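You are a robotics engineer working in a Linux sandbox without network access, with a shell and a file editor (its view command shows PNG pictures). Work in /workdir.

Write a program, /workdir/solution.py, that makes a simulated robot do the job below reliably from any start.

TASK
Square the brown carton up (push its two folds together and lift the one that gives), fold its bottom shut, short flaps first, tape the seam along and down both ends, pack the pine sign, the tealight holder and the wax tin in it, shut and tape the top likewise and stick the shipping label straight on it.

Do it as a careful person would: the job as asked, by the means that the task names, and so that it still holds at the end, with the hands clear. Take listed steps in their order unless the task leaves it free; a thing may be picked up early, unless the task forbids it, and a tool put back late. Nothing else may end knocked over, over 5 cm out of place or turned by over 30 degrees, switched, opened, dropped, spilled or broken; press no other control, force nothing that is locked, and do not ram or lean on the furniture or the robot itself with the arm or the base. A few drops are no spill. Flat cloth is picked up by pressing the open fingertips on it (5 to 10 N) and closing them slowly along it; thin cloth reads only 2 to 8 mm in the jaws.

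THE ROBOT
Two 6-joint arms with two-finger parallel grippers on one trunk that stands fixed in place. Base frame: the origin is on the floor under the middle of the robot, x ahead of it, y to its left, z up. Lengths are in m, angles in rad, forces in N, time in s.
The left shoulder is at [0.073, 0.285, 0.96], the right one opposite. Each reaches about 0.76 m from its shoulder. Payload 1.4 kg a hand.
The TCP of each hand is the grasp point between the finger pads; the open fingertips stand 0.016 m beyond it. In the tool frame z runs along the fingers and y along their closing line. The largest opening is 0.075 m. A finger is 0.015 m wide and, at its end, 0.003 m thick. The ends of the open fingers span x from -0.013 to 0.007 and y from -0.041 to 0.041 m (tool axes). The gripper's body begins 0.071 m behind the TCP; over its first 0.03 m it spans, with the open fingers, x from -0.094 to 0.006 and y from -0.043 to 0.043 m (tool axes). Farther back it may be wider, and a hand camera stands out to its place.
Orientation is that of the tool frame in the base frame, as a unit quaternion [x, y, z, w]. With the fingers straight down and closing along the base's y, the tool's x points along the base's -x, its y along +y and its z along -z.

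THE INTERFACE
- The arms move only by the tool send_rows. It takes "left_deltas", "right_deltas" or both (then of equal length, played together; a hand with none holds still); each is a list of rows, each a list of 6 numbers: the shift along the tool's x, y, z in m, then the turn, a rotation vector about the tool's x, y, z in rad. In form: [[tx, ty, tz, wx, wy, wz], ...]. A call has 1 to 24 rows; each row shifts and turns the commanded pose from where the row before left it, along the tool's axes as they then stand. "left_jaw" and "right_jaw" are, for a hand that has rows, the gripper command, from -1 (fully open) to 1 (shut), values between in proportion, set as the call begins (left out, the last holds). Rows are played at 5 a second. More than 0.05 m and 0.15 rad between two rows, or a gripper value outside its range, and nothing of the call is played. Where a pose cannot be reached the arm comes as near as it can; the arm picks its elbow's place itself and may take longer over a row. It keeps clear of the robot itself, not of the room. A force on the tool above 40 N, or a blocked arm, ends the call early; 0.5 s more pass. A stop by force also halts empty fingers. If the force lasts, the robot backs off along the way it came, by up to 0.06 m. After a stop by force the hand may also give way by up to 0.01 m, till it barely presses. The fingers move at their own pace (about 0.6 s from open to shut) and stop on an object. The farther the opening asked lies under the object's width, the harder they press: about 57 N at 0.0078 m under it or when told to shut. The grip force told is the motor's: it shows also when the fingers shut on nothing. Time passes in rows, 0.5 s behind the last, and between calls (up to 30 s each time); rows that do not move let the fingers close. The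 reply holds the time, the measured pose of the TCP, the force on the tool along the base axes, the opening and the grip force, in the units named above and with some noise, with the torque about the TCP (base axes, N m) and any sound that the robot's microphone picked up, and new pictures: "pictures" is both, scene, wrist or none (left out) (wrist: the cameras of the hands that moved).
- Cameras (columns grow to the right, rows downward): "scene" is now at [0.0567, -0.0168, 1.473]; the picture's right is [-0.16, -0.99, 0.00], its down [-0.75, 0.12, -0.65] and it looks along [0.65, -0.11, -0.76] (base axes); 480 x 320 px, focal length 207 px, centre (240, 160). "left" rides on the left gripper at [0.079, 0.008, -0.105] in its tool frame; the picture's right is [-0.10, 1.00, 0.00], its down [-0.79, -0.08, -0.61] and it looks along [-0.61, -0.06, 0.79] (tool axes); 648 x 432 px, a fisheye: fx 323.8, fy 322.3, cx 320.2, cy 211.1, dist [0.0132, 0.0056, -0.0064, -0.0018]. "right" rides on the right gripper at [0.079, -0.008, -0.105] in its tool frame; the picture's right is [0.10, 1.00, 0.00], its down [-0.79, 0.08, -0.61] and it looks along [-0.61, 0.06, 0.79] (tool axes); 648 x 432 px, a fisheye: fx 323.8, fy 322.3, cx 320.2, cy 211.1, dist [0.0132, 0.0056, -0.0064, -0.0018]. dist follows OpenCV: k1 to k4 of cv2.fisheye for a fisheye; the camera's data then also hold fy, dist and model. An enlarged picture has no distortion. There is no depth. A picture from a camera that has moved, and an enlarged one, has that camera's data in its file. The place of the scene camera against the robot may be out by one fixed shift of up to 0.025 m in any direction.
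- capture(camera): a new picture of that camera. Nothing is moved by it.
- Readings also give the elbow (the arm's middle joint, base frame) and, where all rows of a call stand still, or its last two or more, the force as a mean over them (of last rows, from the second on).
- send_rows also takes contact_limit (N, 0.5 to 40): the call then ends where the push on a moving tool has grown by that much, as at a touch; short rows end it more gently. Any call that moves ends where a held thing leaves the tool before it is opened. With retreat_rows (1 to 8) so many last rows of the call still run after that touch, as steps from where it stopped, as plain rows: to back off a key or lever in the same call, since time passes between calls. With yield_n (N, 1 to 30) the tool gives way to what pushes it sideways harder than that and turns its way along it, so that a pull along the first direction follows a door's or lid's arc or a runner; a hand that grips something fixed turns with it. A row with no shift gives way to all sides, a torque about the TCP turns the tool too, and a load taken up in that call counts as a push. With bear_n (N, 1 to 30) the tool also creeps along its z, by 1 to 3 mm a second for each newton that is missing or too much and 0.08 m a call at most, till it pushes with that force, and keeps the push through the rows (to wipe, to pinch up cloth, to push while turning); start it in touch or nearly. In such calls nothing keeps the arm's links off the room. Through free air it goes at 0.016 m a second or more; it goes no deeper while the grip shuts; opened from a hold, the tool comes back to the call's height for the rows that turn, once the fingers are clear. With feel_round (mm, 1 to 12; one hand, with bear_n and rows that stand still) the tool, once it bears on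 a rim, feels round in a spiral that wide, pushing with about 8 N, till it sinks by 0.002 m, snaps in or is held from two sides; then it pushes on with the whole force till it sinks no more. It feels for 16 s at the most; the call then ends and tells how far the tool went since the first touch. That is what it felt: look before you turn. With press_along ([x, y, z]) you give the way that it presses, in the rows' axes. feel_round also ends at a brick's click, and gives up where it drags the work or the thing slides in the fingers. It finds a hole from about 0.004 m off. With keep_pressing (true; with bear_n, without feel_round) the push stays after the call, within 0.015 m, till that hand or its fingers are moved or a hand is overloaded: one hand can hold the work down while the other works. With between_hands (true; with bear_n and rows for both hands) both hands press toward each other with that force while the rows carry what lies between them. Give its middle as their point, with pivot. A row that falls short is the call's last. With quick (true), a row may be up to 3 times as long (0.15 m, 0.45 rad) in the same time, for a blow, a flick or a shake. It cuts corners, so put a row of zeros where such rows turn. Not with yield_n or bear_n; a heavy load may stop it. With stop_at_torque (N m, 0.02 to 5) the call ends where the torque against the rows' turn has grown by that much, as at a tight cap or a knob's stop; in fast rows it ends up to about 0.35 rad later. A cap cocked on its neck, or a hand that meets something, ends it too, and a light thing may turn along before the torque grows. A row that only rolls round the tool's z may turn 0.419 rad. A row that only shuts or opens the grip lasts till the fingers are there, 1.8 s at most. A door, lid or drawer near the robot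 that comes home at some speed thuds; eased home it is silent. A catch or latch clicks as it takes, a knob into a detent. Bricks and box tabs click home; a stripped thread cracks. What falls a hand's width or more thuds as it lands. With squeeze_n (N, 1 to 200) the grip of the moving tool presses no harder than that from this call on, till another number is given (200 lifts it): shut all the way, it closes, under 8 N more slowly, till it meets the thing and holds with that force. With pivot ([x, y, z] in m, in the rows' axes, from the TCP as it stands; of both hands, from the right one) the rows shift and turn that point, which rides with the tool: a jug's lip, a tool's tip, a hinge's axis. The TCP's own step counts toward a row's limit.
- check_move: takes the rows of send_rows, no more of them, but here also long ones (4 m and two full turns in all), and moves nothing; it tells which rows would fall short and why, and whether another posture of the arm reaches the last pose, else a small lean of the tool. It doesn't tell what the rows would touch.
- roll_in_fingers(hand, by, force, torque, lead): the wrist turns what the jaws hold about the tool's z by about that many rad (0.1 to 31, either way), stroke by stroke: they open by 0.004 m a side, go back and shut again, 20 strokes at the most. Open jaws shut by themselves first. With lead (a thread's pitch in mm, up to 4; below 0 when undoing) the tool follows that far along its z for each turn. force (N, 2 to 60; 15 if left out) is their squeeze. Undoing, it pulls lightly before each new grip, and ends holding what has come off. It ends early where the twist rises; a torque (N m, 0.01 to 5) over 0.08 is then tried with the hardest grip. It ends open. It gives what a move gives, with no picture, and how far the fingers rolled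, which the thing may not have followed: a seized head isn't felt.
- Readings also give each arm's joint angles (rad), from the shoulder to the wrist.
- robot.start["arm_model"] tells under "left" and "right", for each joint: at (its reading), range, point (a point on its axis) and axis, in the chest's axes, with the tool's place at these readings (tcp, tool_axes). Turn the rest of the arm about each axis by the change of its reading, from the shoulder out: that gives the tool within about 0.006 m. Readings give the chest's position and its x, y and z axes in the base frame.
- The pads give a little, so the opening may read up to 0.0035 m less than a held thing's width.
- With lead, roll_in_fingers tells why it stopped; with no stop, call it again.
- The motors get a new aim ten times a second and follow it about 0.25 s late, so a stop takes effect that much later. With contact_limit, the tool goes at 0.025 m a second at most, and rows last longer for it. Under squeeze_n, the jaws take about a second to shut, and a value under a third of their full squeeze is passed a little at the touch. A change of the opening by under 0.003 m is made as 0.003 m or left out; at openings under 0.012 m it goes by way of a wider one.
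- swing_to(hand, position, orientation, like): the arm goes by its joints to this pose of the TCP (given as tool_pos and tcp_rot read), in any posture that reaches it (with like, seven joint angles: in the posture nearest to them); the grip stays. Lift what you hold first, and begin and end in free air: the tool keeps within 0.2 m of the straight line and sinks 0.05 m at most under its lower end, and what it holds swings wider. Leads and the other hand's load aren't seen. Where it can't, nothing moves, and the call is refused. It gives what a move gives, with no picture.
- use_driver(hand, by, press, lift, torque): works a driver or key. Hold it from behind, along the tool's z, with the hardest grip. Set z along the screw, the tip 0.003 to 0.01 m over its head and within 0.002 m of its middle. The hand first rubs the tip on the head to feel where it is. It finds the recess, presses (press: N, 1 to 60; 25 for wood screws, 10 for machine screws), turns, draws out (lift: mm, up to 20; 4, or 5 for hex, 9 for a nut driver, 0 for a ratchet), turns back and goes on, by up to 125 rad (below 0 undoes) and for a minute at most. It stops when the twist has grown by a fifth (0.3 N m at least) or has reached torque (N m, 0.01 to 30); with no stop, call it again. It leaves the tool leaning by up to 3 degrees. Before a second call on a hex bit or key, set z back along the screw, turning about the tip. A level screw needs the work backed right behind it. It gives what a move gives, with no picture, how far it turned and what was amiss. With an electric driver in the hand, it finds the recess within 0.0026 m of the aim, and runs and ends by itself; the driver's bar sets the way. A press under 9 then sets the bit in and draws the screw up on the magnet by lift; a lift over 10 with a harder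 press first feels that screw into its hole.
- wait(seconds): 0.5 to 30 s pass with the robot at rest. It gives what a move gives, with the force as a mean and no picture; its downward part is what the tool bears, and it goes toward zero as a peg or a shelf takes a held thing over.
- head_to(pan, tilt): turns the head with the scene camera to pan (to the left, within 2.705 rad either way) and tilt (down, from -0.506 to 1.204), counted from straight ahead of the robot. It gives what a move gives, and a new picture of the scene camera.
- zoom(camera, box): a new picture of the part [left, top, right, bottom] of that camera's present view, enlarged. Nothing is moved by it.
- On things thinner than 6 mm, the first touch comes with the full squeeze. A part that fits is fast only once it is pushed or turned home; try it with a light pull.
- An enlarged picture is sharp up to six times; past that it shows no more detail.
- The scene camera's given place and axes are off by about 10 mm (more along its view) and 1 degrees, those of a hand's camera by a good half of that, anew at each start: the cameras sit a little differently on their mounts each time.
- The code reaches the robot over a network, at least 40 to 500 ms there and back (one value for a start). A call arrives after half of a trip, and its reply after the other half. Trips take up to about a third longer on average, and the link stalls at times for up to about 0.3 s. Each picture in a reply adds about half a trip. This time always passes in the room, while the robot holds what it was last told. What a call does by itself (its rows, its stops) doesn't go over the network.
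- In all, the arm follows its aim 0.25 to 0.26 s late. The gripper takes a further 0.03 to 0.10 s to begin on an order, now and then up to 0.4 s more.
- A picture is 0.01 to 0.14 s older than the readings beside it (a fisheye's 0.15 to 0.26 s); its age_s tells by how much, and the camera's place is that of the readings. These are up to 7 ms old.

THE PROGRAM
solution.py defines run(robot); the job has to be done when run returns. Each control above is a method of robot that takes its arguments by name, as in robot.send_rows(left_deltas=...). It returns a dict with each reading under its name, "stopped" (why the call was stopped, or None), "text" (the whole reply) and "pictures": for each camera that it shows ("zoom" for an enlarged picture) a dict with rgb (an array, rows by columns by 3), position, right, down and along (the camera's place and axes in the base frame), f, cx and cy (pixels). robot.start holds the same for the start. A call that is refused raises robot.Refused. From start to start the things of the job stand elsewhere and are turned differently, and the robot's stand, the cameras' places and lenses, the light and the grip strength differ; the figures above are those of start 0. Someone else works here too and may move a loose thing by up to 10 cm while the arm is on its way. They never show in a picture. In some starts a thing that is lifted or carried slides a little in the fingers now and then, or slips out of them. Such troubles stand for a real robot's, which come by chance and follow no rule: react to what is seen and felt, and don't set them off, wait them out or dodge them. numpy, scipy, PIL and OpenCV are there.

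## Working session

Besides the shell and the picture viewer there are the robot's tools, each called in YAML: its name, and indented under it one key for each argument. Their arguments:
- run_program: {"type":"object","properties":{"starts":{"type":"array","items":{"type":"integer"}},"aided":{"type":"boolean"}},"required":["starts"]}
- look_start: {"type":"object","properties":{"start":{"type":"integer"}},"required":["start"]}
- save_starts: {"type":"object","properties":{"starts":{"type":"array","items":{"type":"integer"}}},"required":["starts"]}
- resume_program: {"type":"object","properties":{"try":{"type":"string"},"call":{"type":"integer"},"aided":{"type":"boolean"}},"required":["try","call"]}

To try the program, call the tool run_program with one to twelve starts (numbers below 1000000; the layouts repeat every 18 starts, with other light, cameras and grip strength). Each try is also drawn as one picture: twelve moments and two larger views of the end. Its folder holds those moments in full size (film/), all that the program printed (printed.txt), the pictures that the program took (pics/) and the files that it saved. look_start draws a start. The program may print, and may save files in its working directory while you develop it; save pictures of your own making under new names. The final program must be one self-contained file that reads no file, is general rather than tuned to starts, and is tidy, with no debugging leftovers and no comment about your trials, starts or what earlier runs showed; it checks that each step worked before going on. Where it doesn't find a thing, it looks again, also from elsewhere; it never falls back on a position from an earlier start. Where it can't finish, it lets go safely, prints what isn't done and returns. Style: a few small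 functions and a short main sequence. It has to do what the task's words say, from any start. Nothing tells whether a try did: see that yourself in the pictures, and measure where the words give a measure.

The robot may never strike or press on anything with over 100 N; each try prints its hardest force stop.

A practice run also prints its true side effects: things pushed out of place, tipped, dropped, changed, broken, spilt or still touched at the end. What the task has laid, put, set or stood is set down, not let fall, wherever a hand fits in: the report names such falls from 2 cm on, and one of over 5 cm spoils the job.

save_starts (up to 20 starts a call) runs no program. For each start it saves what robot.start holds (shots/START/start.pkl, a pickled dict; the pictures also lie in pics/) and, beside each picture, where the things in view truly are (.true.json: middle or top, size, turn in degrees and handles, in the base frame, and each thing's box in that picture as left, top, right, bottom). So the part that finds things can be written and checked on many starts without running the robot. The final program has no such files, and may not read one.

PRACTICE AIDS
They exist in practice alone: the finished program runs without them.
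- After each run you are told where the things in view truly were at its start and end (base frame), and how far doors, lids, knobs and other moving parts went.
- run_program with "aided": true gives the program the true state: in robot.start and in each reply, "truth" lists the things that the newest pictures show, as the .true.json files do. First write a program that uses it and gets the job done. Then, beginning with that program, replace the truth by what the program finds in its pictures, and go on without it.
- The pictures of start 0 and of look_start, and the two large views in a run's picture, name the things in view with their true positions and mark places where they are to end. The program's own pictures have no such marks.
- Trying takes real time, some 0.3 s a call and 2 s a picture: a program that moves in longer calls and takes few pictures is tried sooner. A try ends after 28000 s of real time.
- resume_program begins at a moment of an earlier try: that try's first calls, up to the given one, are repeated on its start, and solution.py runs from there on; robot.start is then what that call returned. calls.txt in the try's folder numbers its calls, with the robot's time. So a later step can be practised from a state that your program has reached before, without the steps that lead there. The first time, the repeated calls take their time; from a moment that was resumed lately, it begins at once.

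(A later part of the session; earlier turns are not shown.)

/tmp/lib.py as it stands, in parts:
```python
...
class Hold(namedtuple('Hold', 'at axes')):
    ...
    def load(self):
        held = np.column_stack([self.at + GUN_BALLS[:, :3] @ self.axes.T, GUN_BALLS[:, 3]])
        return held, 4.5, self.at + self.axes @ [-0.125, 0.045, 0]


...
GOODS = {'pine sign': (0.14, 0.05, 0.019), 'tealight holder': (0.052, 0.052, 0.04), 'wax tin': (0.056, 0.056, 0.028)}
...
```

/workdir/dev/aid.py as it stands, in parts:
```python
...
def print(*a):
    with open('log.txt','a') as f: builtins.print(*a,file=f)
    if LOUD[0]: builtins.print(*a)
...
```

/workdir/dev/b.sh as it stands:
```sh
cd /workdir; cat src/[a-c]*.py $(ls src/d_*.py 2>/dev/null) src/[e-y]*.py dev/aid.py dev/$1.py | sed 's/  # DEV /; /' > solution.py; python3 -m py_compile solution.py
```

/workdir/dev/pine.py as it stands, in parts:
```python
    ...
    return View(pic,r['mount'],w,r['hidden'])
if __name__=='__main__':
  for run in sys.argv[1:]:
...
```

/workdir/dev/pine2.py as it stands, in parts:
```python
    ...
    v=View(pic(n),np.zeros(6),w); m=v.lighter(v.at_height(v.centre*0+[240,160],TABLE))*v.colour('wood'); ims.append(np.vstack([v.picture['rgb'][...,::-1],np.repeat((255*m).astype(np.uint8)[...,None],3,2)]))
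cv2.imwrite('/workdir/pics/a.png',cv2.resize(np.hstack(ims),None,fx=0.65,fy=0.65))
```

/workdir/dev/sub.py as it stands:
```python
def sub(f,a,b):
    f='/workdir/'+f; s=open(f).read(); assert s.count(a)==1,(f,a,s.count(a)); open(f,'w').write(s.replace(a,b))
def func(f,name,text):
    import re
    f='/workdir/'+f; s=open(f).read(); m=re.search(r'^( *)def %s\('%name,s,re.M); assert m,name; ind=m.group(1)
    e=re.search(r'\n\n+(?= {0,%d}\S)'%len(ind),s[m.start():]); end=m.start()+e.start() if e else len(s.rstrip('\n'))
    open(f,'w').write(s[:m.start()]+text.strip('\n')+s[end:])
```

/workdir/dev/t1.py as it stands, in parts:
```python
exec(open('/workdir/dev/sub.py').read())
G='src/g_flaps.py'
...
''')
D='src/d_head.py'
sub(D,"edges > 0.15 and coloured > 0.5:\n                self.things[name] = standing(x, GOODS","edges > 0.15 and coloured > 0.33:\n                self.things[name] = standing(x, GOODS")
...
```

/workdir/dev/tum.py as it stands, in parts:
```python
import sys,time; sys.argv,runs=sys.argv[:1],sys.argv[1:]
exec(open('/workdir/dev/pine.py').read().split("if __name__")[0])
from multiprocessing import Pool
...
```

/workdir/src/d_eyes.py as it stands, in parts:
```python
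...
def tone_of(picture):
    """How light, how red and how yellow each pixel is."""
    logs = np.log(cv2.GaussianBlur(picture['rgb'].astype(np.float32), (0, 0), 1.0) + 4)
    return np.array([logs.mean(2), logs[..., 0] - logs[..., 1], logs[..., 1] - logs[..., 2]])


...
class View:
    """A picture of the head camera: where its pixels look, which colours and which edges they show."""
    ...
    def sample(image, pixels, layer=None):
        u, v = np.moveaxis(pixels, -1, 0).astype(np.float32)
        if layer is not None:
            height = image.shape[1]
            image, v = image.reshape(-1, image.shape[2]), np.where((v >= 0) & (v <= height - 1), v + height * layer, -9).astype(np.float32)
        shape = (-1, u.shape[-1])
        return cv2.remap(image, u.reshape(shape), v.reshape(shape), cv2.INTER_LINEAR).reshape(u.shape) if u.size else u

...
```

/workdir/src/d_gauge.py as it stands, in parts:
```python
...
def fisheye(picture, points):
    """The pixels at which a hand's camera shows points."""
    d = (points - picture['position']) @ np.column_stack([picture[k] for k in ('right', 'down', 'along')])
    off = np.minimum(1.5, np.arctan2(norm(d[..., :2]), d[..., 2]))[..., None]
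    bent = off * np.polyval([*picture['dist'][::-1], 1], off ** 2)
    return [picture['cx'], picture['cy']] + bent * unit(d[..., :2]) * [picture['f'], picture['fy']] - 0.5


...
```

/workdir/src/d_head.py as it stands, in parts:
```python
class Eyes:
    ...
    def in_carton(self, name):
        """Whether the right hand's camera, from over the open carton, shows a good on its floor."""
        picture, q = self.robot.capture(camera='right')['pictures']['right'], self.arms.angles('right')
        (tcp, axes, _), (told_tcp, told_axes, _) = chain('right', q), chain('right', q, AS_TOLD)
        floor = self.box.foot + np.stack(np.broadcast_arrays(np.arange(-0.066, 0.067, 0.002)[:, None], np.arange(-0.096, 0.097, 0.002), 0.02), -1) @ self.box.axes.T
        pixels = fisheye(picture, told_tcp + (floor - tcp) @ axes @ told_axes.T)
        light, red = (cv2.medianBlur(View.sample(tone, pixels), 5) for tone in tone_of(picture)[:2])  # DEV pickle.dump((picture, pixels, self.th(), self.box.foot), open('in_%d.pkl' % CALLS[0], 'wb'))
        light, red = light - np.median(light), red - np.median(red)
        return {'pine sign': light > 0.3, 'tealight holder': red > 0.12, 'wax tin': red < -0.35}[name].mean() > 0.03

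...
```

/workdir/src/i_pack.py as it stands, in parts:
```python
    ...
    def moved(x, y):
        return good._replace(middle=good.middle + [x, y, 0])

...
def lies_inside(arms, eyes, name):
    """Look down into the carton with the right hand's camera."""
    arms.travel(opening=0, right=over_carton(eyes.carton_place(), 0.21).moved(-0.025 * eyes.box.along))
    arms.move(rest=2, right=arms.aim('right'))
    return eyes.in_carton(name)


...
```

resume_program:
  try: "247_start395"
  call: 795
  aided: true

```text
start 395: the program ran to its end; ended at 1487 s after 31 calls; force stops 0; side effects: none; picture: runs/248_start395/film.png
truly, at the start (base frame, m): pine sign middle [0.493, -0.445, 0.764], turned -91.0 degrees; brown carton inside top [0.297, 0.006, 0.818], turned -79.0 degrees; tealight holder middle [0.371, -0.49, 0.775], turned -97.0 degrees; wax tin middle [0.376, -0.392, 0.769], turned -93.0 degrees; shipping label middle [0.464, 0.365, 0.83], turned -91.0 degrees; brown carton left bottom flap middle [0.252, 0.028, 0.748], turned to 0.0 degrees (shut 90.0, open 0.0); brown carton front bottom flap middle [0.254, -0.002, 0.742], turned to 0.0 degrees (shut 90.0, open 0.0); brown carton left wall middle [0.335, 0.045, 0.748], turned to 2.0 degrees (shut 90.0, open 0.0); brown carton back bottom flap middle [0.283, -0.149, 0.751], turned to 0.0 degrees (shut 90.0, open 0.0); brown carton back wall middle [0.37, -0.132, 0.751], turned to 178.0 degrees (shut 90.0, open 0.0); brown carton left top flap middle [0.418, 0.061, 0.748], turned to 0.0 degrees (shut 90.0, open 0.0); brown carton front top flap middle [0.428, 0.032, 0.742], turned to 0.0 degrees (shut 90.0, open 0.0); brown carton back top flap middle [0.457, -0.115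, 0.751], turned to 0.0 degrees (shut 90.0, open 0.0); red work board middle [0.424, -0.442, 0.747], turned -93.0 degrees; red tape gun middle [0.39, 0.226, 0.784], turned -1.0 degrees; carton leaflet middle [0.636, -0.088, 0.873], turned -88.0 degrees
truly, at the end (base frame, m): brown carton middle [0.458, -0.082, 0.792], turned -91.0 degrees; pine sign middle [0.413, -0.081, 0.757], turned 89.0 degrees; brown carton inside top [0.381, -0.081, 0.748], turned -91.0 degrees; tealight holder middle [0.354, -0.081, 0.764], turned 88.0 degrees; wax tin middle [0.422, -0.085, 0.794], turned -83.0 degrees; shipping label middle [0.464, 0.365, 0.83], turned -91.0 degrees; red tape gun middle [0.304, 0.395, 0.784], turned -68.0 degrees; red work board middle [0.424, -0.442, 0.747], turned -93.0 degrees; brown carton right top flap middle [0.38, -0.207, 0.873], turned to -27.3 degrees (shut 90.0, open 0.0); black work board middle [0.398, 0.294, 0.747], turned -91.0 degrees; label feeder middle [0.49, 0.364, 0.792], turned -91.0 degrees; brown carton right wall middle [0.379, -0.19, 0.793], turned to 88.3 degrees (shut 90.0, open 0.0); brown carton back top flap middle [0.305, -0.084, 0.882], turned to 1.0 degrees (shut 90.0, open 0.0); scrap tray middle [0.408, 0.81, 0.752], turned -90.0 degrees
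truly, parts that move: brown carton left bottom flap turns from 90 (shut) to 0 (open) degrees: 0 at the start, -44.4 to 172 on the way, 89.8 at the end; brown carton front bottom flap turns from 90 (shut) to 0 (open) degrees: 0 at the start, 0 to 90.5 on the way, 90.2 at the end; brown carton left wall turns from 90 (shut) to 0 (open) degrees: 2 at the start, 2 to 135 on the way, 88.3 at the end; brown carton back bottom flap turns from 90 (shut) to 0 (open) degrees: 0 at the start, -11 to 90.5 on the way, 89.7 at the end; brown carton back wall turns from 90 (shut) to 0 (open) degrees: 178 at the start, 45 to 178 on the way, 91.7 at the end; brown carton left top flap turns from 90 (shut) to 0 (open) degrees: 0 at the start, -69.4 to 0.3 on the way, -26.7 at the end; brown carton front top flap turns from 90 (shut) to 0 (open) degrees: 0 at the start, -2.2 to 5.3 on the way, 0.6 at the end; brown carton back top flap turns from 90 (shut) to 0 (open) degrees: 0 at the start, 0 to 2.6 on the way, 1 at the end
RESTORE MISMATCH 1402.7 1407.7
1408 #796 > pick_good
1430 #804 straddle 0 (-1 1 -1)
1434 #806 > stow_good
1434 #807 BOX 3 (0.380 -0.076) y0 a90[  7  -2 -24 -24] TRUE 3 (0.381 -0.083) y-1 a88[  1   1 -24 -27]
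1443 #810 BOX 3 (0.380 -0.077) y-0 a90[  7  -2 -24 -24] TRUE 3 (0.381 -0.083) y-1 a88[  1   1 -27 -27]
1450 #813 set (-2 -2 -3)
inside wax tin True
[('pine', '(33 -4 17)', 0), ('teal', '(-26 -4 24)', 1), ('wax ', '(42 -8 54)', 87)]
True
```

```bash
cd /workdir; cat > dev/ins.py <<'EOF'
import sys; sys.argv,runs=sys.argv[:1],sys.argv[1:]
exec(open('/workdir/dev/pine.py').read().split("if __name__")[0])
ims=[]
for f in [f for run in runs for f in sorted(glob.glob('/workdir/runs/%s*/in_*.pkl'%run))]:
    pic,px,th,foot=pickle.load(open(f,'rb'))
    light,red,yel=(cv2.medianBlur(View.sample(t,px),5) for t in tone_of(pic)); light,red=light-np.median(light),red-np.median(red)
    ins=''.join(n[0] for n in GOODS if n in th and (np.abs(np.array(th[n]['centre'])-foot)[:2]<[0.075,0.105]).all())
    print(f.split('start')[1][:-4],'%3s'%ins,'light %.2f red %.2f green %.2f'%(np.percentile(light,92),np.percentile(red,97),np.percentile(red,3)))
    im=cv2.remap(pic['rgb'],px.astype(np.float32),None,cv2.INTER_LINEAR); im=cv2.resize(im,None,fx=2,fy=2); cv2.putText(im,f.split('start')[1][:-4]+' '+ins,(2,12),0,0.4,(255,255,0)); ims.append(im)
cv2.imwrite('/workdir/pics/b.png',pic['rgb'][...,::-1])
ims+=[ims[0]*0]*(-len(ims)%8); cv2.imwrite('/workdir/pics/a.png',np.vstack([np.hstack(ims[i:i+8]) for i in range(0,len(ims),8)])[...,::-1])
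EOF
python3 dev/ins.py 248; python3 -c "
import cv2,numpy as np
a=cv2.imread('/workdir/pics/a.png')[:,:194]; b=cv2.imread('/workdir/pics/b.png'); b[-134:,:194]=a; cv2.imwrite('/workdir/pics/b.png',b)"
```

```text
395/in_822 ptw light 0.31 red 0.30 green -0.54
```

View /workdir/pics/b.png

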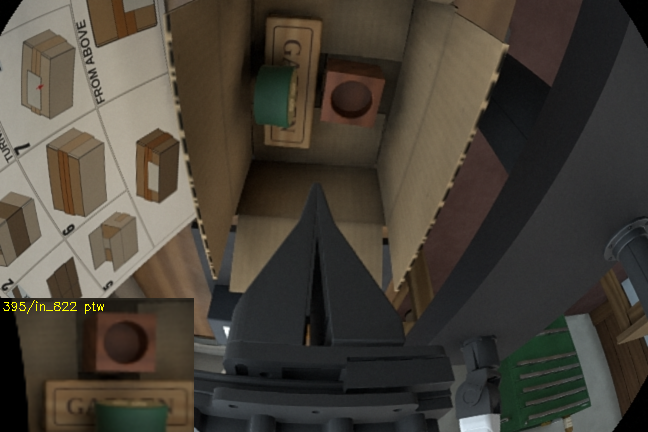

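```bash
cd /workdir; python3 - <<'EOF'
exec(open('/workdir/dev/sub.py').read())
sub('src/i_pack.py',".moved(-0.025 * eyes.box.along)",".moved(-0.04 * eyes.box.along)")
sub('src/d_head.py',"        pixels = fisheye(picture, told_tcp + (floor - tcp) @ axes @ told_axes.T)\n","        pixels = np.maximum(1, fisheye(picture, told_tcp + (floor - tcp) @ axes @ told_axes.T))\n")
EOF
sh dev/b.sh m4
```

```text
(no output)
```

run_program:
  starts: [396,397,398,399,400,401,402,403,404,405,406,407]
  aided: true

```text
start 396: the program ran to its end; ended at 1104 s after 532 calls; force stops 0; side effects: order tin was dropped, not set down; order sign was dropped, not set down; pine sign was let fall 23 cm into its place; wax tin was let fall 24 cm into its place; picture: runs/249_start396/film.png
truly, at the start (base frame, m): pine sign middle [0.583, -0.487, 0.764], turned -94.0 degrees; brown carton inside top [0.386, -0.092, 0.818], turned -93.0 degrees; tealight holder middle [0.458, -0.525, 0.775], turned -100.0 degrees; wax tin middle [0.468, -0.427, 0.769], turned -96.0 degrees; shipping label middle [0.627, 0.351, 0.83], turned -87.0 degrees; brown carton left bottom flap middle [0.347, -0.06, 0.748], turned to 0.0 degrees (shut 90.0, open 0.0); brown carton front bottom flap middle [0.341, -0.089, 0.742], turned to 0.0 degrees (shut 90.0, open 0.0); brown carton left wall middle [0.432, -0.064, 0.748], turned to 2.0 degrees (shut 90.0, open 0.0); brown carton left top flap middle [0.516, -0.068, 0.748], turned to 0.0 degrees (shut 90.0, open 0.0); brown carton back bottom flap middle [0.334, -0.239, 0.751], turned to 0.0 degrees (shut 90.0, open 0.0); brown carton right bottom flap middle [0.337, -0.269, 0.744], turned to -0.0 degrees (shut 90.0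, open 0.0); brown carton back wall middle [0.423, -0.243, 0.751], turned to 178.0 degrees (shut 90.0, open 0.0); red tape gun middle [0.562, 0.209, 0.784], turned 3.0 degrees; brown carton back top flap middle [0.512, -0.248, 0.751], turned to 0.0 degrees (shut 90.0, open 0.0); red work board middle [0.513, -0.48, 0.747], turned -96.0 degrees; black work board middle [0.566, 0.276, 0.747], turned -87.0 degrees
truly, at the end (base frame, m): brown carton middle [0.461, -0.08, 0.792], turned -91.0 degrees; pine sign middle [0.494, -0.234, 0.749], turned -93.0 degrees; brown carton inside top [0.384, -0.078, 0.748], turned -91.0 degrees; tealight holder middle [0.355, -0.077, 0.763], turned 177.0 degrees; wax tin middle [0.352, -0.145, 0.761], turned 131.0 degrees; red tape gun middle [0.45, 0.399, 0.784], turned -80.0 degrees; brown carton right top flap middle [0.382, -0.205, 0.873], turned to -27.0 degrees (shut 90.0, open 0.0); red work board middle [0.513, -0.48, 0.747], turned -96.0 degrees; brown carton right wall middle [0.381, -0.187, 0.792], turned to 88.4 degrees (shut 90.0, open 0.0); brown carton back top flap middle [0.308, -0.081, 0.881], turned to 1.0 degrees (shut 90.0, open 0.0); brown carton right bottom flap middle [0.381, -0.149, 0.746], turned to 90.0 degrees (shut 90.0, open 0.0)
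truly, parts that move: brown carton left bottom flap turns from 90 (shut) to 0 (open) degrees: 0 at the start, -43.7 to 172 on the way, 90 at the end; brown carton front bottom flap turns from 90 (shut) to 0 (open) degrees: 0 at the start, -1.5 to 90.6 on the way, 90.3 at the end; brown carton left wall turns from 90 (shut) to 0 (open) degrees: 2 at the start, 2 to 135 on the way, 88.4 at the end; brown carton left top flap turns from 90 (shut) to 0 (open) degrees: 0 at the start, -69.6 to 0.8 on the way, -26.3 at the end; brown carton back bottom flap turns from 90 (shut) to 0 (open) degrees: 0 at the start, -10.4 to 90.6 on the way, 90 at the end; brown carton right bottom flap turns from 90 (shut) to 0 (open) degrees: -0 at the start, -44.4 to 172 on the way, 90 at the end; brown carton back wall turns from 90 (shut) to 0 (open) degrees: 178 at the start, 45 to 178 on the way, 91.6 at the end; brown carton back top flap turns from 90 (shut) to 0 (open) degrees: 0 at the start, 0 to 1.3 on the way, 1 at the end
DONE to step 8 #368
pine: FELL IN (111 -160 9) tilt 0
teal: D10 #438 D8 #464 packed (-27 4 23) tilt 0
wax : FELL IN (-31 -64 21) tilt 180

start 397: the program ran to its end; ended at 1419 s after 778 calls; force stops 0; side effects: order holder was dropped, not set down; tealight holder was let fall 24 cm into its place; picture: runs/249_start397/film.png
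truly, at the start (base frame, m): pine sign middle [0.591, -0.479, 0.764], turned -143.0 degrees; brown carton inside top [0.385, 0.045, 0.818], turned -90.0 degrees; tealight holder middle [0.481, -0.409, 0.775], turned -149.0 degrees; wax tin middle [0.562, -0.354, 0.769], turned -145.0 degrees; shipping label middle [0.505, 0.407, 0.83], turned -90.0 degrees; brown carton left bottom flap middle [0.345, 0.075, 0.748], turned to 0.0 degrees (shut 90.0, open 0.0); brown carton front bottom flap middle [0.341, 0.045, 0.742], turned to 0.0 degrees (shut 90.0, open 0.0); brown carton back bottom flap middle [0.341, -0.105, 0.751], turned to 0.0 degrees (shut 90.0, open 0.0); brown carton back wall middle [0.43, -0.105, 0.751], turned to 178.0 degrees (shut 90.0, open 0.0); brown carton left wall middle [0.43, 0.075, 0.748], turned to 2.0 degrees (shut 90.0, open 0.0); brown carton back top flap middle [0.519, -0.105, 0.751], turned to 0.0 degrees (shut 90.0, open 0.0); brown carton left top flap middle [0.515, 0.075, 0.748], turned to 0.0 degrees (shut 90.0, open 0.0); red tape gun middle [0.434, 0.267, 0.784], turned 0.0 degrees; brown carton front top flap middle [0.519, 0.045, 0.742], turned to 0.0 degrees (shut 90.0, open 0.0); red work board middle [0.551, -0.422, 0.747], turned -145.0 degrees; black work board middle [0.44, 0.335, 0.747], turned -90.0 degrees
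truly, at the end (base frame, m): brown carton middle [0.468, -0.073, 0.792], turned -90.0 degrees; pine sign middle [0.423, -0.073, 0.757], turned 88.0 degrees; tealight holder middle [0.495, -0.261, 0.76], turned 109.0 degrees; wax tin middle [0.42, -0.071, 0.78], turned 170.0 degrees; shipping label middle [0.505, 0.407, 0.83], turned -90.0 degrees; red tape gun middle [0.321, 0.438, 0.784], turned -59.0 degrees; black work board middle [0.44, 0.335, 0.747], turned -90.0 degrees; brown carton right top flap middle [0.391, -0.196, 0.873], turned to -26.6 degrees (shut 90.0, open 0.0); label feeder middle [0.531, 0.407, 0.792], turned -90.0 degrees; brown carton right wall middle [0.391, -0.179, 0.792], turned to 91.3 degrees (shut 90.0, open 0.0); red work board middle [0.551, -0.422, 0.747], turned -145.0 degrees
truly, parts that move: brown carton left bottom flap turns from 90 (shut) to 0 (open) degrees: 0 at the start, -44.3 to 172 on the way, 89.9 at the end; brown carton front bottom flap turns from 90 (shut) to 0 (open) degrees: 0 at the start, -1.1 to 90.6 on the way, 90.2 at the end; brown carton back bottom flap turns from 90 (shut) to 0 (open) degrees: 0 at the start, -13.7 to 90.6 on the way, 90 at the end; brown carton back wall turns from 90 (shut) to 0 (open) degrees: 178 at the start, 45 to 178 on the way, 88.7 at the end; brown carton left wall turns from 90 (shut) to 0 (open) degrees: 2 at the start, 2 to 135 on the way, 91.3 at the end; brown carton back top flap turns from 90 (shut) to 0 (open) degrees: 0 at the start, -1.6 to 2.3 on the way, 1.1 at the end; brown carton left top flap turns from 90 (shut) to 0 (open) degrees: 0 at the start, -69.9 to 0 on the way, -26.5 at the end; brown carton front top flap turns from 90 (shut) to 0 (open) degrees: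 0 at the start, -2.8 to 5.5 on the way, -2 at the end
DONE to step 8 #381
pine: D16 #414 [the pine sign is not found] #468 [the pine sign is not found] #513 D4 #542 packed (32 3 17) tilt 0
teal: D9 #617 [the tealight holder is not found] #649 FELL IN (105 -185 20) tilt 180
wax : D12 #713 D5 #740 packed (30 5 40) tilt 180

start 398: the program ran to its end; ended at 1605 s after 867 calls; force stops 0; side effects: order holder was dropped, not set down; tealight holder was let fall 19 cm into its place; picture: runs/249_start398/film.png
truly, at the start (base frame, m): brown carton middle [0.426, -0.121, 0.742], turned -82.0 degrees; pine sign middle [0.388, -0.5, 0.764], turned 94.0 degrees; brown carton inside top [0.382, -0.127, 0.818], turned -82.0 degrees; tealight holder middle [0.507, -0.446, 0.775], turned 88.0 degrees; wax tin middle [0.509, -0.544, 0.769], turned 92.0 degrees; shipping label middle [0.559, 0.344, 0.83], turned -91.0 degrees; brown carton left bottom flap middle [0.338, -0.103, 0.748], turned to 0.0 degrees (shut 90.0, open 0.0); brown carton front bottom flap middle [0.338, -0.133, 0.742], turned to 0.0 degrees (shut 90.0, open 0.0); brown carton left wall middle [0.422, -0.091, 0.748], turned to 2.0 degrees (shut 90.0, open 0.0); red work board middle [0.458, -0.498, 0.747], turned 92.0 degrees; brown carton left top flap middle [0.506, -0.079, 0.748], turned to 0.0 degrees (shut 90.0, open 0.0); brown carton right bottom flap middle [0.367, -0.311, 0.744], turned to -0.0 degrees (shut 90.0, open 0.0); red tape gun middle [0.485, 0.205, 0.784], turned -1.0 degrees; brown carton back bottom flap middle [0.359, -0.282, 0.751], turned to 0.0 degrees (shut 90.0, open 0.0); black work board middle [0.493, 0.273, 0.747], turned -91.0 degrees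; brown carton back wall middle [0.447, -0.269, 0.751], turned to 178.0 degrees (shut 90.0, open 0.0)
truly, at the end (base frame, m): brown carton middle [0.46, -0.085, 0.792], turned -90.0 degrees; pine sign middle [0.419, -0.08, 0.757], turned -93.0 degrees; tealight holder middle [0.544, -0.173, 0.766], turned -135.0 degrees; wax tin middle [0.414, -0.08, 0.78], turned -58.0 degrees; shipping label middle [0.559, 0.344, 0.83], turned -91.0 degrees; red tape gun middle [0.392, 0.394, 0.784], turned -76.0 degrees; red work board middle [0.458, -0.496, 0.747], turned 91.0 degrees; brown carton right top flap middle [0.382, -0.206, 0.874], turned to -27.0 degrees (shut 90.0, open 0.0); brown carton right wall middle [0.383, -0.189, 0.793], turned to 92.2 degrees (shut 90.0, open 0.0); black work board middle [0.493, 0.273, 0.747], turned -91.0 degrees; brown carton back top flap middle [0.308, -0.078, 0.882], turned to 0.9 degrees (shut 90.0, open 0.0); label feeder middle [0.585, 0.344, 0.792], turned -91.0 degrees
truly, parts that move: brown carton left bottom flap turns from 90 (shut) to 0 (open) degrees: 0 at the start, -44.1 to 172 on the way, 89.7 at the end; brown carton front bottom flap turns from 90 (shut) to 0 (open) degrees: 0 at the start, -1.5 to 90.5 on the way, 89.9 at the end; brown carton left wall turns from 90 (shut) to 0 (open) degrees: 2 at the start, 2 to 135 on the way, 92.2 at the end; brown carton left top flap turns from 90 (shut) to 0 (open) degrees: 0 at the start, -68.9 to 0 on the way, -26.4 at the end; brown carton right bottom flap turns from 90 (shut) to 0 (open) degrees: -0 at the start, -44 to 172 on the way, 89.7 at the end; brown carton back bottom flap turns from 90 (shut) to 0 (open) degrees: 0 at the start, -14.8 to 90.4 on the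 way, 89.7 at the end; brown carton back wall turns from 90 (shut) to 0 (open) degrees: 178 at the start, 45 to 178 on the way, 87.8 at the end; brown carton front top flap turns from 90 (shut) to 0 (open) degrees: 0 at the start, -2.4 to 4.9 on the way, -1.3 at the end
DONE to step 8 #386
pine: D15 #420 [the pine sign is not between the f] #458 D4 #484 packed (35 -4 17) tilt 180
teal: D19 #583 [the tealight holder is not found] #632 [the tealight holder is not found] #676 [the tealight holder is not found] FAILED
wax : D16 #761 D20 #786 packed (32 -4 40) tilt 0

start 399: the program ran to its end; ended at 1514 s after 666 calls; force stops 0; side effects: order sign was dropped, not set down; pine sign was let fall 20 cm into its place; wax tin was let fall 2 cm into its place; picture: runs/249_start399/film.png
truly, at the start (base frame, m): pine sign middle [0.529, -0.335, 0.764], turned -68.0 degrees; brown carton inside top [0.348, 0.069, 0.818], turned -96.0 degrees; tealight holder middle [0.433, -0.423, 0.775], turned -74.0 degrees; wax tin middle [0.399, -0.331, 0.769], turned -70.0 degrees; shipping label middle [0.569, 0.495, 0.83], turned -93.0 degrees; brown carton left bottom flap middle [0.311, 0.103, 0.748], turned to 0.0 degrees (shut 90.0, open 0.0); brown carton back bottom flap middle [0.289, -0.076, 0.751], turned to 0.0 degrees (shut 90.0, open 0.0); brown carton front bottom flap middle [0.304, 0.074, 0.742], turned to 0.0 degrees (shut 90.0, open 0.0); brown carton back wall middle [0.378, -0.084, 0.751], turned to 178.0 degrees (shut 90.0, open 0.0); brown carton left wall middle [0.396, 0.095, 0.748], turned to 2.0 degrees (shut 90.0, open 0.0); brown carton back top flap middle [0.466, -0.093, 0.751], turned to 0.0 degrees (shut 90.0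, open 0.0); brown carton left top flap middle [0.48, 0.086, 0.748], turned to 0.0 degrees (shut 90.0, open 0.0); brown carton front top flap middle [0.481, 0.056, 0.742], turned to 0.0 degrees (shut 90.0, open 0.0); red work board middle [0.463, -0.359, 0.747], turned -70.0 degrees; red tape gun middle [0.491, 0.358, 0.784], turned -3.0 degrees; carton leaflet middle [0.689, 0.014, 0.873], turned -91.0 degrees
truly, at the end (base frame, m): brown carton middle [0.453, -0.062, 0.792], turned -90.0 degrees; pine sign middle [0.556, -0.187, 0.76], turned -97.0 degrees; brown carton inside top [0.376, -0.062, 0.748], turned -90.0 degrees; tealight holder middle [0.334, -0.067, 0.764], turned 88.0 degrees; wax tin middle [0.408, -0.065, 0.758], turned 103.0 degrees; red tape gun middle [0.388, 0.538, 0.784], turned -60.0 degrees; brown carton right top flap middle [0.377, -0.189, 0.873], turned to -28.4 degrees (shut 90.0, open 0.0); red work board middle [0.463, -0.359, 0.747], turned -70.0 degrees; black work board middle [0.5, 0.426, 0.747], turned -93.0 degrees; brown carton right wall middle [0.376, -0.171, 0.793], turned to 88.4 degrees (shut 90.0, open 0.0); brown carton back top flap middle [0.3, -0.066, 0.882], turned to 1.0 degrees (shut 90.0, open 0.0)
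truly, parts that move: brown carton left bottom flap turns from 90 (shut) to 0 (open) degrees: 0 at the start, -44 to 172 on the way, 90.9 at the end; brown carton back bottom flap turns from 90 (shut) to 0 (open) degrees: 0 at the start, -9.9 to 90.5 on the way, 89.7 at the end; brown carton front bottom flap turns from 90 (shut) to 0 (open) degrees: 0 at the start, 0 to 90.5 on the way, 90.2 at the end; brown carton back wall turns from 90 (shut) to 0 (open) degrees: 178 at the start, 45 to 178 on the way, 91.6 at the end; brown carton left wall turns from 90 (shut) to 0 (open) degrees: 2 at the start, 2 to 135 on the way, 88.4 at the end; brown carton back top flap turns from 90 (shut) to 0 (open) degrees: 0 at the start, -0.1 to 2.1 on the way, 1 at the end; brown carton left top flap turns from 90 (shut) to 0 (open) degrees: 0 at the start, -68.7 to 1 on the way, -26.7 at the end; brown carton front top flap turns from 90 (shut) to 0 (open) degrees: 0 at the start, -2.7 to 6.8 on the way, -1.2 at the end
DONE to step 8 #380
pine: FELL IN (171 -104 20) tilt 172
teal: D16 #448 D4 #494 packed (-31 6 23) tilt 0
wax : D11 #565 D3 #616 packed (31 5 18) tilt 1

start 400: the program ran to its end; ended at 1410 s after 821 calls; force stops 0; side effects: order sign was dropped, not set down; pine sign was let fall 21 cm into its place; picture: runs/249_start400/film.png
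truly, at the start (base frame, m): pine sign middle [0.517, -0.491, 0.764], turned -33.0 degrees; brown carton inside top [0.453, -0.12, 0.818], turned -94.0 degrees; tealight holder middle [0.49, -0.618, 0.775], turned -39.0 degrees; wax tin middle [0.409, -0.562, 0.769], turned -35.0 degrees; shipping label middle [0.588, 0.34, 0.83], turned -95.0 degrees; brown carton left bottom flap middle [0.415, -0.087, 0.748], turned to 0.0 degrees (shut 90.0, open 0.0); brown carton back bottom flap middle [0.399, -0.266, 0.751], turned to 0.0 degrees (shut 90.0, open 0.0); brown carton front bottom flap middle [0.409, -0.117, 0.742], turned to 0.0 degrees (shut 90.0, open 0.0); brown carton back wall middle [0.487, -0.272, 0.751], turned to 178.0 degrees (shut 90.0, open 0.0); brown carton left wall middle [0.499, -0.093, 0.748], turned to 2.0 degrees (shut 90.0, open 0.0); brown carton back top flap middle [0.576, -0.278, 0.751], turned to 0.0 degrees (shut 90.0, open 0.0); red tape gun middle [0.504, 0.207, 0.784], turned -5.0 degrees; brown carton left top flap middle [0.584, -0.099, 0.748], turned to 0.0 degrees (shut 90.0, open 0.0); brown carton front top flap middle [0.586, -0.129, 0.742], turned to 0.0 degrees (shut 90.0, open 0.0); red work board middle [0.477, -0.548, 0.747], turned -35.0 degrees; black work board middle [0.516, 0.274, 0.747], turned -95.0 degrees
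truly, at the end (base frame, m): brown carton middle [0.503, -0.063, 0.792], turned -84.0 degrees; pine sign middle [0.633, -0.16, 0.791], turned 171.0 degrees; tealight holder middle [0.378, -0.08, 0.77], turned 6.0 degrees; wax tin middle [0.471, -0.062, 0.758], turned 90.0 degrees; shipping label middle [0.588, 0.34, 0.83], turned -95.0 degrees; red tape gun middle [0.409, 0.412, 0.784], turned -71.0 degrees; red work board middle [0.477, -0.548, 0.747], turned -35.0 degrees; brown carton right top flap middle [0.439, -0.197, 0.872], turned to -29.7 degrees (shut 90.0, open 0.0); brown carton right wall middle [0.437, -0.178, 0.793], turned to 88.8 degrees (shut 90.0, open 0.0); brown carton back top flap middle [0.351, -0.081, 0.882], turned to 0.8 degrees (shut 90.0, open 0.0)
truly, parts that move: brown carton left bottom flap turns from 90 (shut) to 0 (open) degrees: 0 at the start, -43.7 to 172 on the way, 90 at the end; brown carton back bottom flap turns from 90 (shut) to 0 (open) degrees: 0 at the start, -11.1 to 90.5 on the way, 89.9 at the end; brown carton front bottom flap turns from 90 (shut) to 0 (open) degrees: 0 at the start, -0.6 to 90.6 on the way, 90.3 at the end; brown carton back wall turns from 90 (shut) to 0 (open) degrees: 178 at the start, 45 to 178 on the way, 91.2 at the end; brown carton left wall turns from 90 (shut) to 0 (open) degrees: 2 at the start, 2 to 135 on the way, 88.8 at the end; brown carton back top flap turns from 90 (shut) to 0 (open) degrees: 0 at the start, -0.6 to 1.4 on the way, 0.8 at the end; brown carton left top flap turns from 90 (shut) to 0 (open) degrees: 0 at the start, -69.1 to 0.9 on the way, -26.3 at the end; brown carton front top flap turns from 90 (shut) to 0 (open) degrees: 0 at the start, -1.8 to 5.9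 on the way, 0.8 at the end
DONE to step 8 #420
pine: D12 #453 D20 #493 [the pine sign is not found] #538 [the pine sign is not found] #583 [the pine sign is not found] FAILED
teal: D20 #667 D10 #693 packed (-25 7 29) tilt 90
wax : D14 #751 D20 #786 packed (46 16 18) tilt 0

start 401: the program ran to its end; ended at 1131 s after 653 calls; force stops 0; side effects: order sign was dropped, not set down; pine sign was let fall 22 cm into its place; picture: runs/249_start401/film.png
truly, at the start (base frame, m): brown carton middle [0.445, 0.056, 0.742], turned -104.0 degrees; pine sign middle [0.377, -0.387, 0.764], turned 84.0 degrees; brown carton inside top [0.402, 0.066, 0.818], turned -104.0 degrees; tealight holder middle [0.503, -0.353, 0.775], turned 78.0 degrees; wax tin middle [0.489, -0.45, 0.769], turned 82.0 degrees; shipping label middle [0.57, 0.445, 0.83], turned -85.0 degrees; red work board middle [0.446, -0.396, 0.747], turned 82.0 degrees; black work board middle [0.511, 0.368, 0.747], turned -85.0 degrees; red tape gun middle [0.51, 0.3, 0.784], turned 5.0 degrees; label feeder middle [0.596, 0.447, 0.792], turned -85.0 degrees; brown carton left bottom flap middle [0.369, 0.105, 0.748], turned to 0.0 degrees (shut 90.0, open 0.0)
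truly, at the end (base frame, m): brown carton middle [0.458, -0.076, 0.792], turned -91.0 degrees; pine sign middle [0.422, -0.258, 0.749], turned 175.0 degrees; tealight holder middle [0.332, -0.088, 0.769], turned -13.0 degrees; wax tin middle [0.408, -0.079, 0.758], turned 146.0 degrees; red tape gun middle [0.392, 0.456, 0.784], turned -70.0 degrees; red work board middle [0.446, -0.396, 0.747], turned 82.0 degrees; brown carton right top flap middle [0.379, -0.202, 0.873], turned to -26.2 degrees (shut 90.0, open 0.0); brown carton right wall middle [0.379, -0.185, 0.792], turned to 87.4 degrees (shut 90.0, open 0.0); black work board middle [0.511, 0.368, 0.747], turned -85.0 degrees; brown carton back top flap middle [0.305, -0.079, 0.881], turned to 1.1 degrees (shut 90.0, open 0.0)
truly, parts that move: brown carton left bottom flap turns from 90 (shut) to 0 (open) degrees: 0 at the start, -44.6 to 172 on the way, 90.3 at the end; brown carton front bottom flap turns from 90 (shut) to 0 (open) degrees: 0 at the start, 0 to 90.4 on the way, 90.1 at the end; brown carton left wall turns from 90 (shut) to 0 (open) degrees: 2 at the start, 2 to 135 on the way, 87.4 at the end; brown carton back bottom flap turns from 90 (shut) to 0 (open) degrees: 0 at the start, -8.3 to 90.5 on the way, 90 at the end; brown carton right bottom flap turns from 90 (shut) to 0 (open) degrees: -0 at the start, -44.6 to 172 on the way, 89.9 at the end; brown carton back wall turns from 90 (shut) to 0 (open) degrees: 178 at the start, 45 to 178 on the way, 92.6 at the end; brown carton left top flap turns from 90 (shut) to 0 (open) degrees: 0 at the start, -69.5 to 1.3 on the way, -26.1 at the end; brown carton front top flap turns from 90 (shut) to 0 (open) degrees: 0 at the start,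 -1.9 to 3.6 on the way, -1.3 at the end
DONE to step 8 #377
pine: D17 #410 [the pine sign is not found] #436 [the pine sign is not found] #461 [the pine sign is not found] FAILED
teal: D10 #512 D8 #538 packed (-27 0 30) tilt 90
wax : D5 #596 D11 #621 packed (27 1 18) tilt 180

start 402: the program ran to its end; ended at 1421 s after 744 calls; force stops 0; side effects: order sign was dropped, not set down; order tin was dropped, not set down; picture: runs/249_start402/film.png
truly, at the start (base frame, m): pine sign middle [0.512, -0.523, 0.764], turned -168.0 degrees; brown carton inside top [0.466, 0.028, 0.818], turned -107.0 degrees; tealight holder middle [0.442, -0.414, 0.775], turned -174.0 degrees; wax tin middle [0.538, -0.396, 0.769], turned -170.0 degrees; shipping label middle [0.646, 0.452, 0.83], turned -87.0 degrees; brown carton front bottom flap middle [0.424, 0.041, 0.742], turned to 0.0 degrees (shut 90.0, open 0.0); brown carton left bottom flap middle [0.437, 0.069, 0.748], turned to 0.0 degrees (shut 90.0, open 0.0); brown carton back bottom flap middle [0.38, -0.102, 0.751], turned to 0.0 degrees (shut 90.0, open 0.0); brown carton back wall middle [0.464, -0.128, 0.751], turned to 178.0 degrees (shut 90.0, open 0.0); brown carton left wall middle [0.518, 0.044, 0.748], turned to 2.0 degrees (shut 90.0, open 0.0); brown carton back top flap middle [0.549, -0.155, 0.751], turned to 0.0 degrees (shut 90.0, open 0.0); brown carton left top flap middle [0.599, 0.019, 0.748], turned to 0.0 degrees (shut 90.0, open 0.0); brown carton front top flap middle [0.594, -0.011, 0.742], turned to 0.0 degrees (shut 90.0, open 0.0); red work board middle [0.5, -0.454, 0.747], turned -170.0 degrees
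truly, at the end (base frame, m): brown carton middle [0.479, 0.025, 0.792], turned -90.0 degrees; pine sign middle [0.56, -0.198, 0.749], turned -95.0 degrees; tealight holder middle [0.376, 0.031, 0.763], turned -2.0 degrees; wax tin middle [0.561, 0.137, 0.768], turned 67.0 degrees; shipping label middle [0.646, 0.452, 0.83], turned -87.0 degrees; red tape gun middle [0.478, 0.495, 0.784], turned -69.0 degrees; red work board middle [0.5, -0.454, 0.747], turned -170.0 degrees; brown carton left top flap middle [0.402, 0.151, 0.873], turned to -26.5 degrees (shut 90.0, open 0.0); brown carton left wall middle [0.402, 0.134, 0.792], turned to 91.8 degrees (shut 90.0, open 0.0); black work board middle [0.585, 0.377, 0.747], turned -87.0 degrees
truly, parts that move: brown carton front bottom flap turns from 90 (shut) to 0 (open) degrees: 0 at the start, 0 to 90.6 on the way, 90.2 at the end; brown carton left bottom flap turns from 90 (shut) to 0 (open) degrees: 0 at the start, -44 to 172 on the way, 90.6 at the end; brown carton back bottom flap turns from 90 (shut) to 0 (open) degrees: 0 at the start, -10.6 to 90.5 on the way, 90 at the end; brown carton back wall turns from 90 (shut) to 0 (open) degrees: 178 at the start, 45 to 178 on the way, 88.2 at the end; brown carton left wall turns from 90 (shut) to 0 (open) degrees: 2 at the start, 2 to 135 on the way, 91.8 at the end; brown carton back top flap turns from 90 (shut) to 0 (open) degrees: 0 at the start, -1.2 to 2.2 on the way, 1.1 at the end; brown carton left top flap turns from 90 (shut) to 0 (open) degrees: 0 at the start, -69.1 to 4 on the way, -26.5 at the end; brown carton front top flap turns from 90 (shut) to 0 (open) degrees: 0 at the start, -2.8 to 5 on the way, 0.2 at the end
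DONE to step 8 #393
pine: FELL IN (163 -116 9) tilt 0
teal: D14 #462 D4 #514 packed (-27 0 24) tilt 0
wax : D10 #588 D17 #613 [the wax tin is not found] #656 [the wax tin is not found] #699 [the wax tin is not found] FAILED

start 403: the program ran to its end; ended at 1558 s after 907 calls; force stops 1, the hardest at 40 N; side effects: order sign was dropped, not set down; pine sign was let fall 18 cm into its place; wax tin was let fall 2 cm into its place; picture: runs/249_start403/film.png
truly, at the start (base frame, m): pine sign middle [0.495, -0.566, 0.764], turned 175.0 degrees; brown carton inside top [0.409, -0.025, 0.818], turned -86.0 degrees; tealight holder middle [0.461, -0.44, 0.775], turned 169.0 degrees; wax tin middle [0.558, -0.453, 0.769], turned 173.0 degrees; shipping label middle [0.563, 0.333, 0.83], turned -93.0 degrees; brown carton left bottom flap middle [0.367, 0.003, 0.748], turned to 0.0 degrees (shut 90.0, open 0.0); brown carton front bottom flap middle [0.365, -0.028, 0.742], turned to 0.0 degrees (shut 90.0, open 0.0); brown carton left wall middle [0.452, 0.008, 0.748], turned to 2.0 degrees (shut 90.0, open 0.0); brown carton back bottom flap middle [0.375, -0.177, 0.751], turned to 0.0 degrees (shut 90.0, open 0.0); brown carton right bottom flap middle [0.381, -0.207, 0.744], turned to -0.0 degrees (shut 90.0, open 0.0); brown carton left top flap middle [0.537, 0.014, 0.748], turned to 0.0 degrees (shut 90.0, open 0.0); brown carton back wall middle [0.464, -0.171, 0.751], turned to 178.0 degrees (shut 90.0, open 0.0); red tape gun middle [0.484, 0.197, 0.784], turned -3.0 degrees; brown carton front top flap middle [0.543, -0.016, 0.742], turned to 0.0 degrees (shut 90.0, open 0.0); red work board middle [0.504, -0.496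, 0.747], turned 173.0 degrees; brown carton back top flap middle [0.553, -0.166, 0.751], turned to 0.0 degrees (shut 90.0, open 0.0)
truly, at the end (base frame, m): brown carton middle [0.486, -0.085, 0.792], turned -91.0 degrees; pine sign middle [0.601, -0.142, 0.749], turned -112.0 degrees; tealight holder middle [0.374, -0.086, 0.764], turned -91.0 degrees; wax tin middle [0.444, -0.082, 0.758], turned -117.0 degrees; shipping label middle [0.563, 0.333, 0.83], turned -93.0 degrees; red tape gun middle [0.394, 0.395, 0.784], turned -73.0 degrees; brown carton right top flap middle [0.406, -0.207, 0.873], turned to -26.9 degrees (shut 90.0, open 0.0); red work board middle [0.504, -0.496, 0.747], turned 173.0 degrees; brown carton right wall middle [0.406, -0.189, 0.792], turned to 90.2 degrees (shut 90.0, open 0.0); black work board middle [0.494, 0.265, 0.747], turned -93.0 degrees; brown carton back top flap middle [0.333, -0.081, 0.881], turned to 1.0 degrees (shut 90.0, open 0.0)
truly, parts that move: brown carton left bottom flap turns from 90 (shut) to 0 (open) degrees: 0 at the start, -44.2 to 165.7 on the way, 89.8 at the end; brown carton front bottom flap turns from 90 (shut) to 0 (open) degrees: 0 at the start, 0 to 90.6 on the way, 90.1 at the end; brown carton left wall turns from 90 (shut) to 0 (open) degrees: 2 at the start, 2 to 135 on the way, 90.2 at the end; brown carton back bottom flap turns from 90 (shut) to 0 (open) degrees: 0 at the start, -11.4 to 90.6 on the way, 90 at the end; brown carton right bottom flap turns from 90 (shut) to 0 (open) degrees: -0 at the start, -43 to 172 on the way, 91 at the end; brown carton left top flap turns from 90 (shut) to 0 (open) degrees: 0 at the start, -69.1 to 0.6 on the way, -26.2 at the end; brown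 carton back wall turns from 90 (shut) to 0 (open) degrees: 178 at the start, 45 to 178 on the way, 89.8 at the end; brown carton front top flap turns from 90 (shut) to 0 (open) degrees: 0 at the start, -3.5 to 5.1 on the way, 0.3 at the end
DONE to step 8 #450
pine: D15 #484 D14 #512 [the pine sign is not found] #560 [the pine sign is not found] #603 [the pine sign is not found] FAILED
teal: D4 #672 D7 #697 packed (-27 -6 24) tilt 0
wax : D15 #772 [the arm was stopped: stopped in ro] #827 D4 #854 packed (35 -4 18) tilt 0

start 404: the program ran to its end; ended at 1349 s after 777 calls; force stops 0; side effects: order tin was dropped, not set down; order sign was dropped, not set down; pine sign was let fall 20 cm into its place; wax tin was let fall 20 cm into its place; picture: runs/249_start404/film.png
truly, at the start (base frame, m): pine sign middle [0.448, -0.312, 0.764], turned 32.0 degrees; brown carton inside top [0.312, 0.089, 0.818], turned -88.0 degrees; tealight holder middle [0.552, -0.391, 0.775], turned 26.0 degrees; wax tin middle [0.467, -0.44, 0.769], turned 30.0 degrees; shipping label middle [0.481, 0.473, 0.83], turned -90.0 degrees; brown carton left bottom flap middle [0.271, 0.118, 0.748], turned to 0.0 degrees (shut 90.0, open 0.0); brown carton front bottom flap middle [0.268, 0.087, 0.742], turned to 0.0 degrees (shut 90.0, open 0.0); brown carton left wall middle [0.356, 0.121, 0.748], turned to 2.0 degrees (shut 90.0, open 0.0); brown carton back bottom flap middle [0.274, -0.062, 0.751], turned to 0.0 degrees (shut 90.0, open 0.0); brown carton back wall middle [0.363, -0.059, 0.751], turned to 178.0 degrees (shut 90.0, open 0.0); brown carton left top flap middle [0.441, 0.124, 0.748], turned to 0.0 degrees (shut 90.0, open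 0.0); brown carton right bottom flap middle [0.279, -0.092, 0.744], turned to -0.0 degrees (shut 90.0, open 0.0); brown carton front top flap middle [0.446, 0.094, 0.742], turned to 0.0 degrees (shut 90.0, open 0.0); brown carton right wall middle [0.364, -0.089, 0.744], turned to 2.0 degrees (shut 90.0, open 0.0); red work board middle [0.483, -0.373, 0.747], turned 30.0 degrees; brown carton back top flap middle [0.451, -0.056, 0.751], turned to 0.0 degrees (shut 90.0, open 0.0)
truly, at the end (base frame, m): brown carton middle [0.457, 0.005, 0.792], turned -92.0 degrees; pine sign middle [0.331, -0.039, 0.817], turned 88.0 degrees; tealight holder middle [0.351, 0.014, 0.769], turned 85.0 degrees; wax tin middle [0.44, 0.076, 0.775], turned -128.0 degrees; shipping label middle [0.481, 0.473, 0.83], turned -90.0 degrees; red tape gun middle [0.315, 0.474, 0.784], turned -59.0 degrees; black work board middle [0.416, 0.401, 0.747], turned -90.0 degrees; label feeder middle [0.507, 0.473, 0.792], turned -90.0 degrees; red work board middle [0.484, -0.375, 0.747], turned 30.0 degrees; brown carton left top flap middle [0.385, 0.134, 0.873], turned to -26.7 degrees (shut 90.0, open 0.0); brown carton left wall middle [0.384, 0.117, 0.792], turned to 92.0 degrees (shut 90.0, open 0.0)
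truly, parts that move: brown carton left bottom flap turns from 90 (shut) to 0 (open) degrees: 0 at the start, -43.9 to 171.6 on the way, 89.9 at the end; brown carton front bottom flap turns from 90 (shut) to 0 (open) degrees: 0 at the start, -0.1 to 90.5 on the way, 90.2 at the end; brown carton left wall turns from 90 (shut) to 0 (open) degrees: 2 at the start, 2 to 135 on the way, 92 at the end; brown carton back bottom flap turns from 90 (shut) to 0 (open) degrees: 0 at the start, -5.4 to 90.4 on the way, 90 at the end; brown carton back wall turns from 90 (shut) to 0 (open) degrees: 178 at the start, 45 to 178 on the way, 88 at the end; brown carton left top flap turns from 90 (shut) to 0 (open) degrees: 0 at the start, -69.9 to 0.4 on the way, -26.7 at the end; brown carton right bottom flap turns from 90 (shut) to 0 (open) degrees: -0 at the start, -43.5 to 172 on the way, 89.9 at the end; brown carton front top flap turns from 90 (shut) to 0 (open) degrees: 0 at the start, -1.8 to 5.7 on the way, 1.3 at the end
DONE to step 8 #363
pine: FELL IN (-42 -52 77) tilt 90
teal: D8 #432 D9 #468 [the tealight holder is not between] #516 packed (-30 -6 29) tilt 90
wax : D7 #610 D20 #645 [the wax tin is not found] #689 [the wax tin is not found] #733 [the wax tin is not found] FAILED

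start 405: the program ran to its end; ended at 1258 s after 759 calls; force stops 0; side effects: order sign was dropped, not set down; order tin was dropped, not set down; pine sign was let fall 21 cm into its place; picture: runs/249_start405/film.png
truly, at the start (base frame, m): pine sign middle [0.41, -0.355, 0.764], turned 16.0 degrees; brown carton inside top [0.332, -0.01, 0.818], turned -88.0 degrees; tealight holder middle [0.489, -0.459, 0.775], turned 10.0 degrees; wax tin middle [0.394, -0.484, 0.769], turned 14.0 degrees; shipping label middle [0.566, 0.392, 0.83], turned -89.0 degrees; brown carton left bottom flap middle [0.29, 0.019, 0.748], turned to 0.0 degrees (shut 90.0, open 0.0); brown carton back bottom flap middle [0.293, -0.161, 0.751], turned to 0.0 degrees (shut 90.0, open 0.0); brown carton back wall middle [0.381, -0.158, 0.751], turned to 178.0 degrees (shut 90.0, open 0.0); brown carton front bottom flap middle [0.288, -0.012, 0.742], turned to 0.0 degrees (shut 90.0, open 0.0); brown carton left wall middle [0.375, 0.022, 0.748], turned to 2.0 degrees (shut 90.0, open 0.0); brown carton back top flap middle [0.47, -0.155, 0.751], turned to 0.0 degrees (shut 90.0, open 0.0); brown carton left top flap middle [0.46, 0.024, 0.748], turned to 0.0 degrees (shut 90.0, open 0.0); brown carton front top flap middle [0.465, -0.006, 0.742], turned to 0.0 degrees (shut 90.0, open 0.0); red work board middle [0.428, -0.423, 0.747], turned 14.0 degrees; red tape gun middle [0.496, 0.252, 0.784], turned 1.0 degrees; carton leaflet middle [0.68, -0.112, 0.873], turned -88.0 degrees
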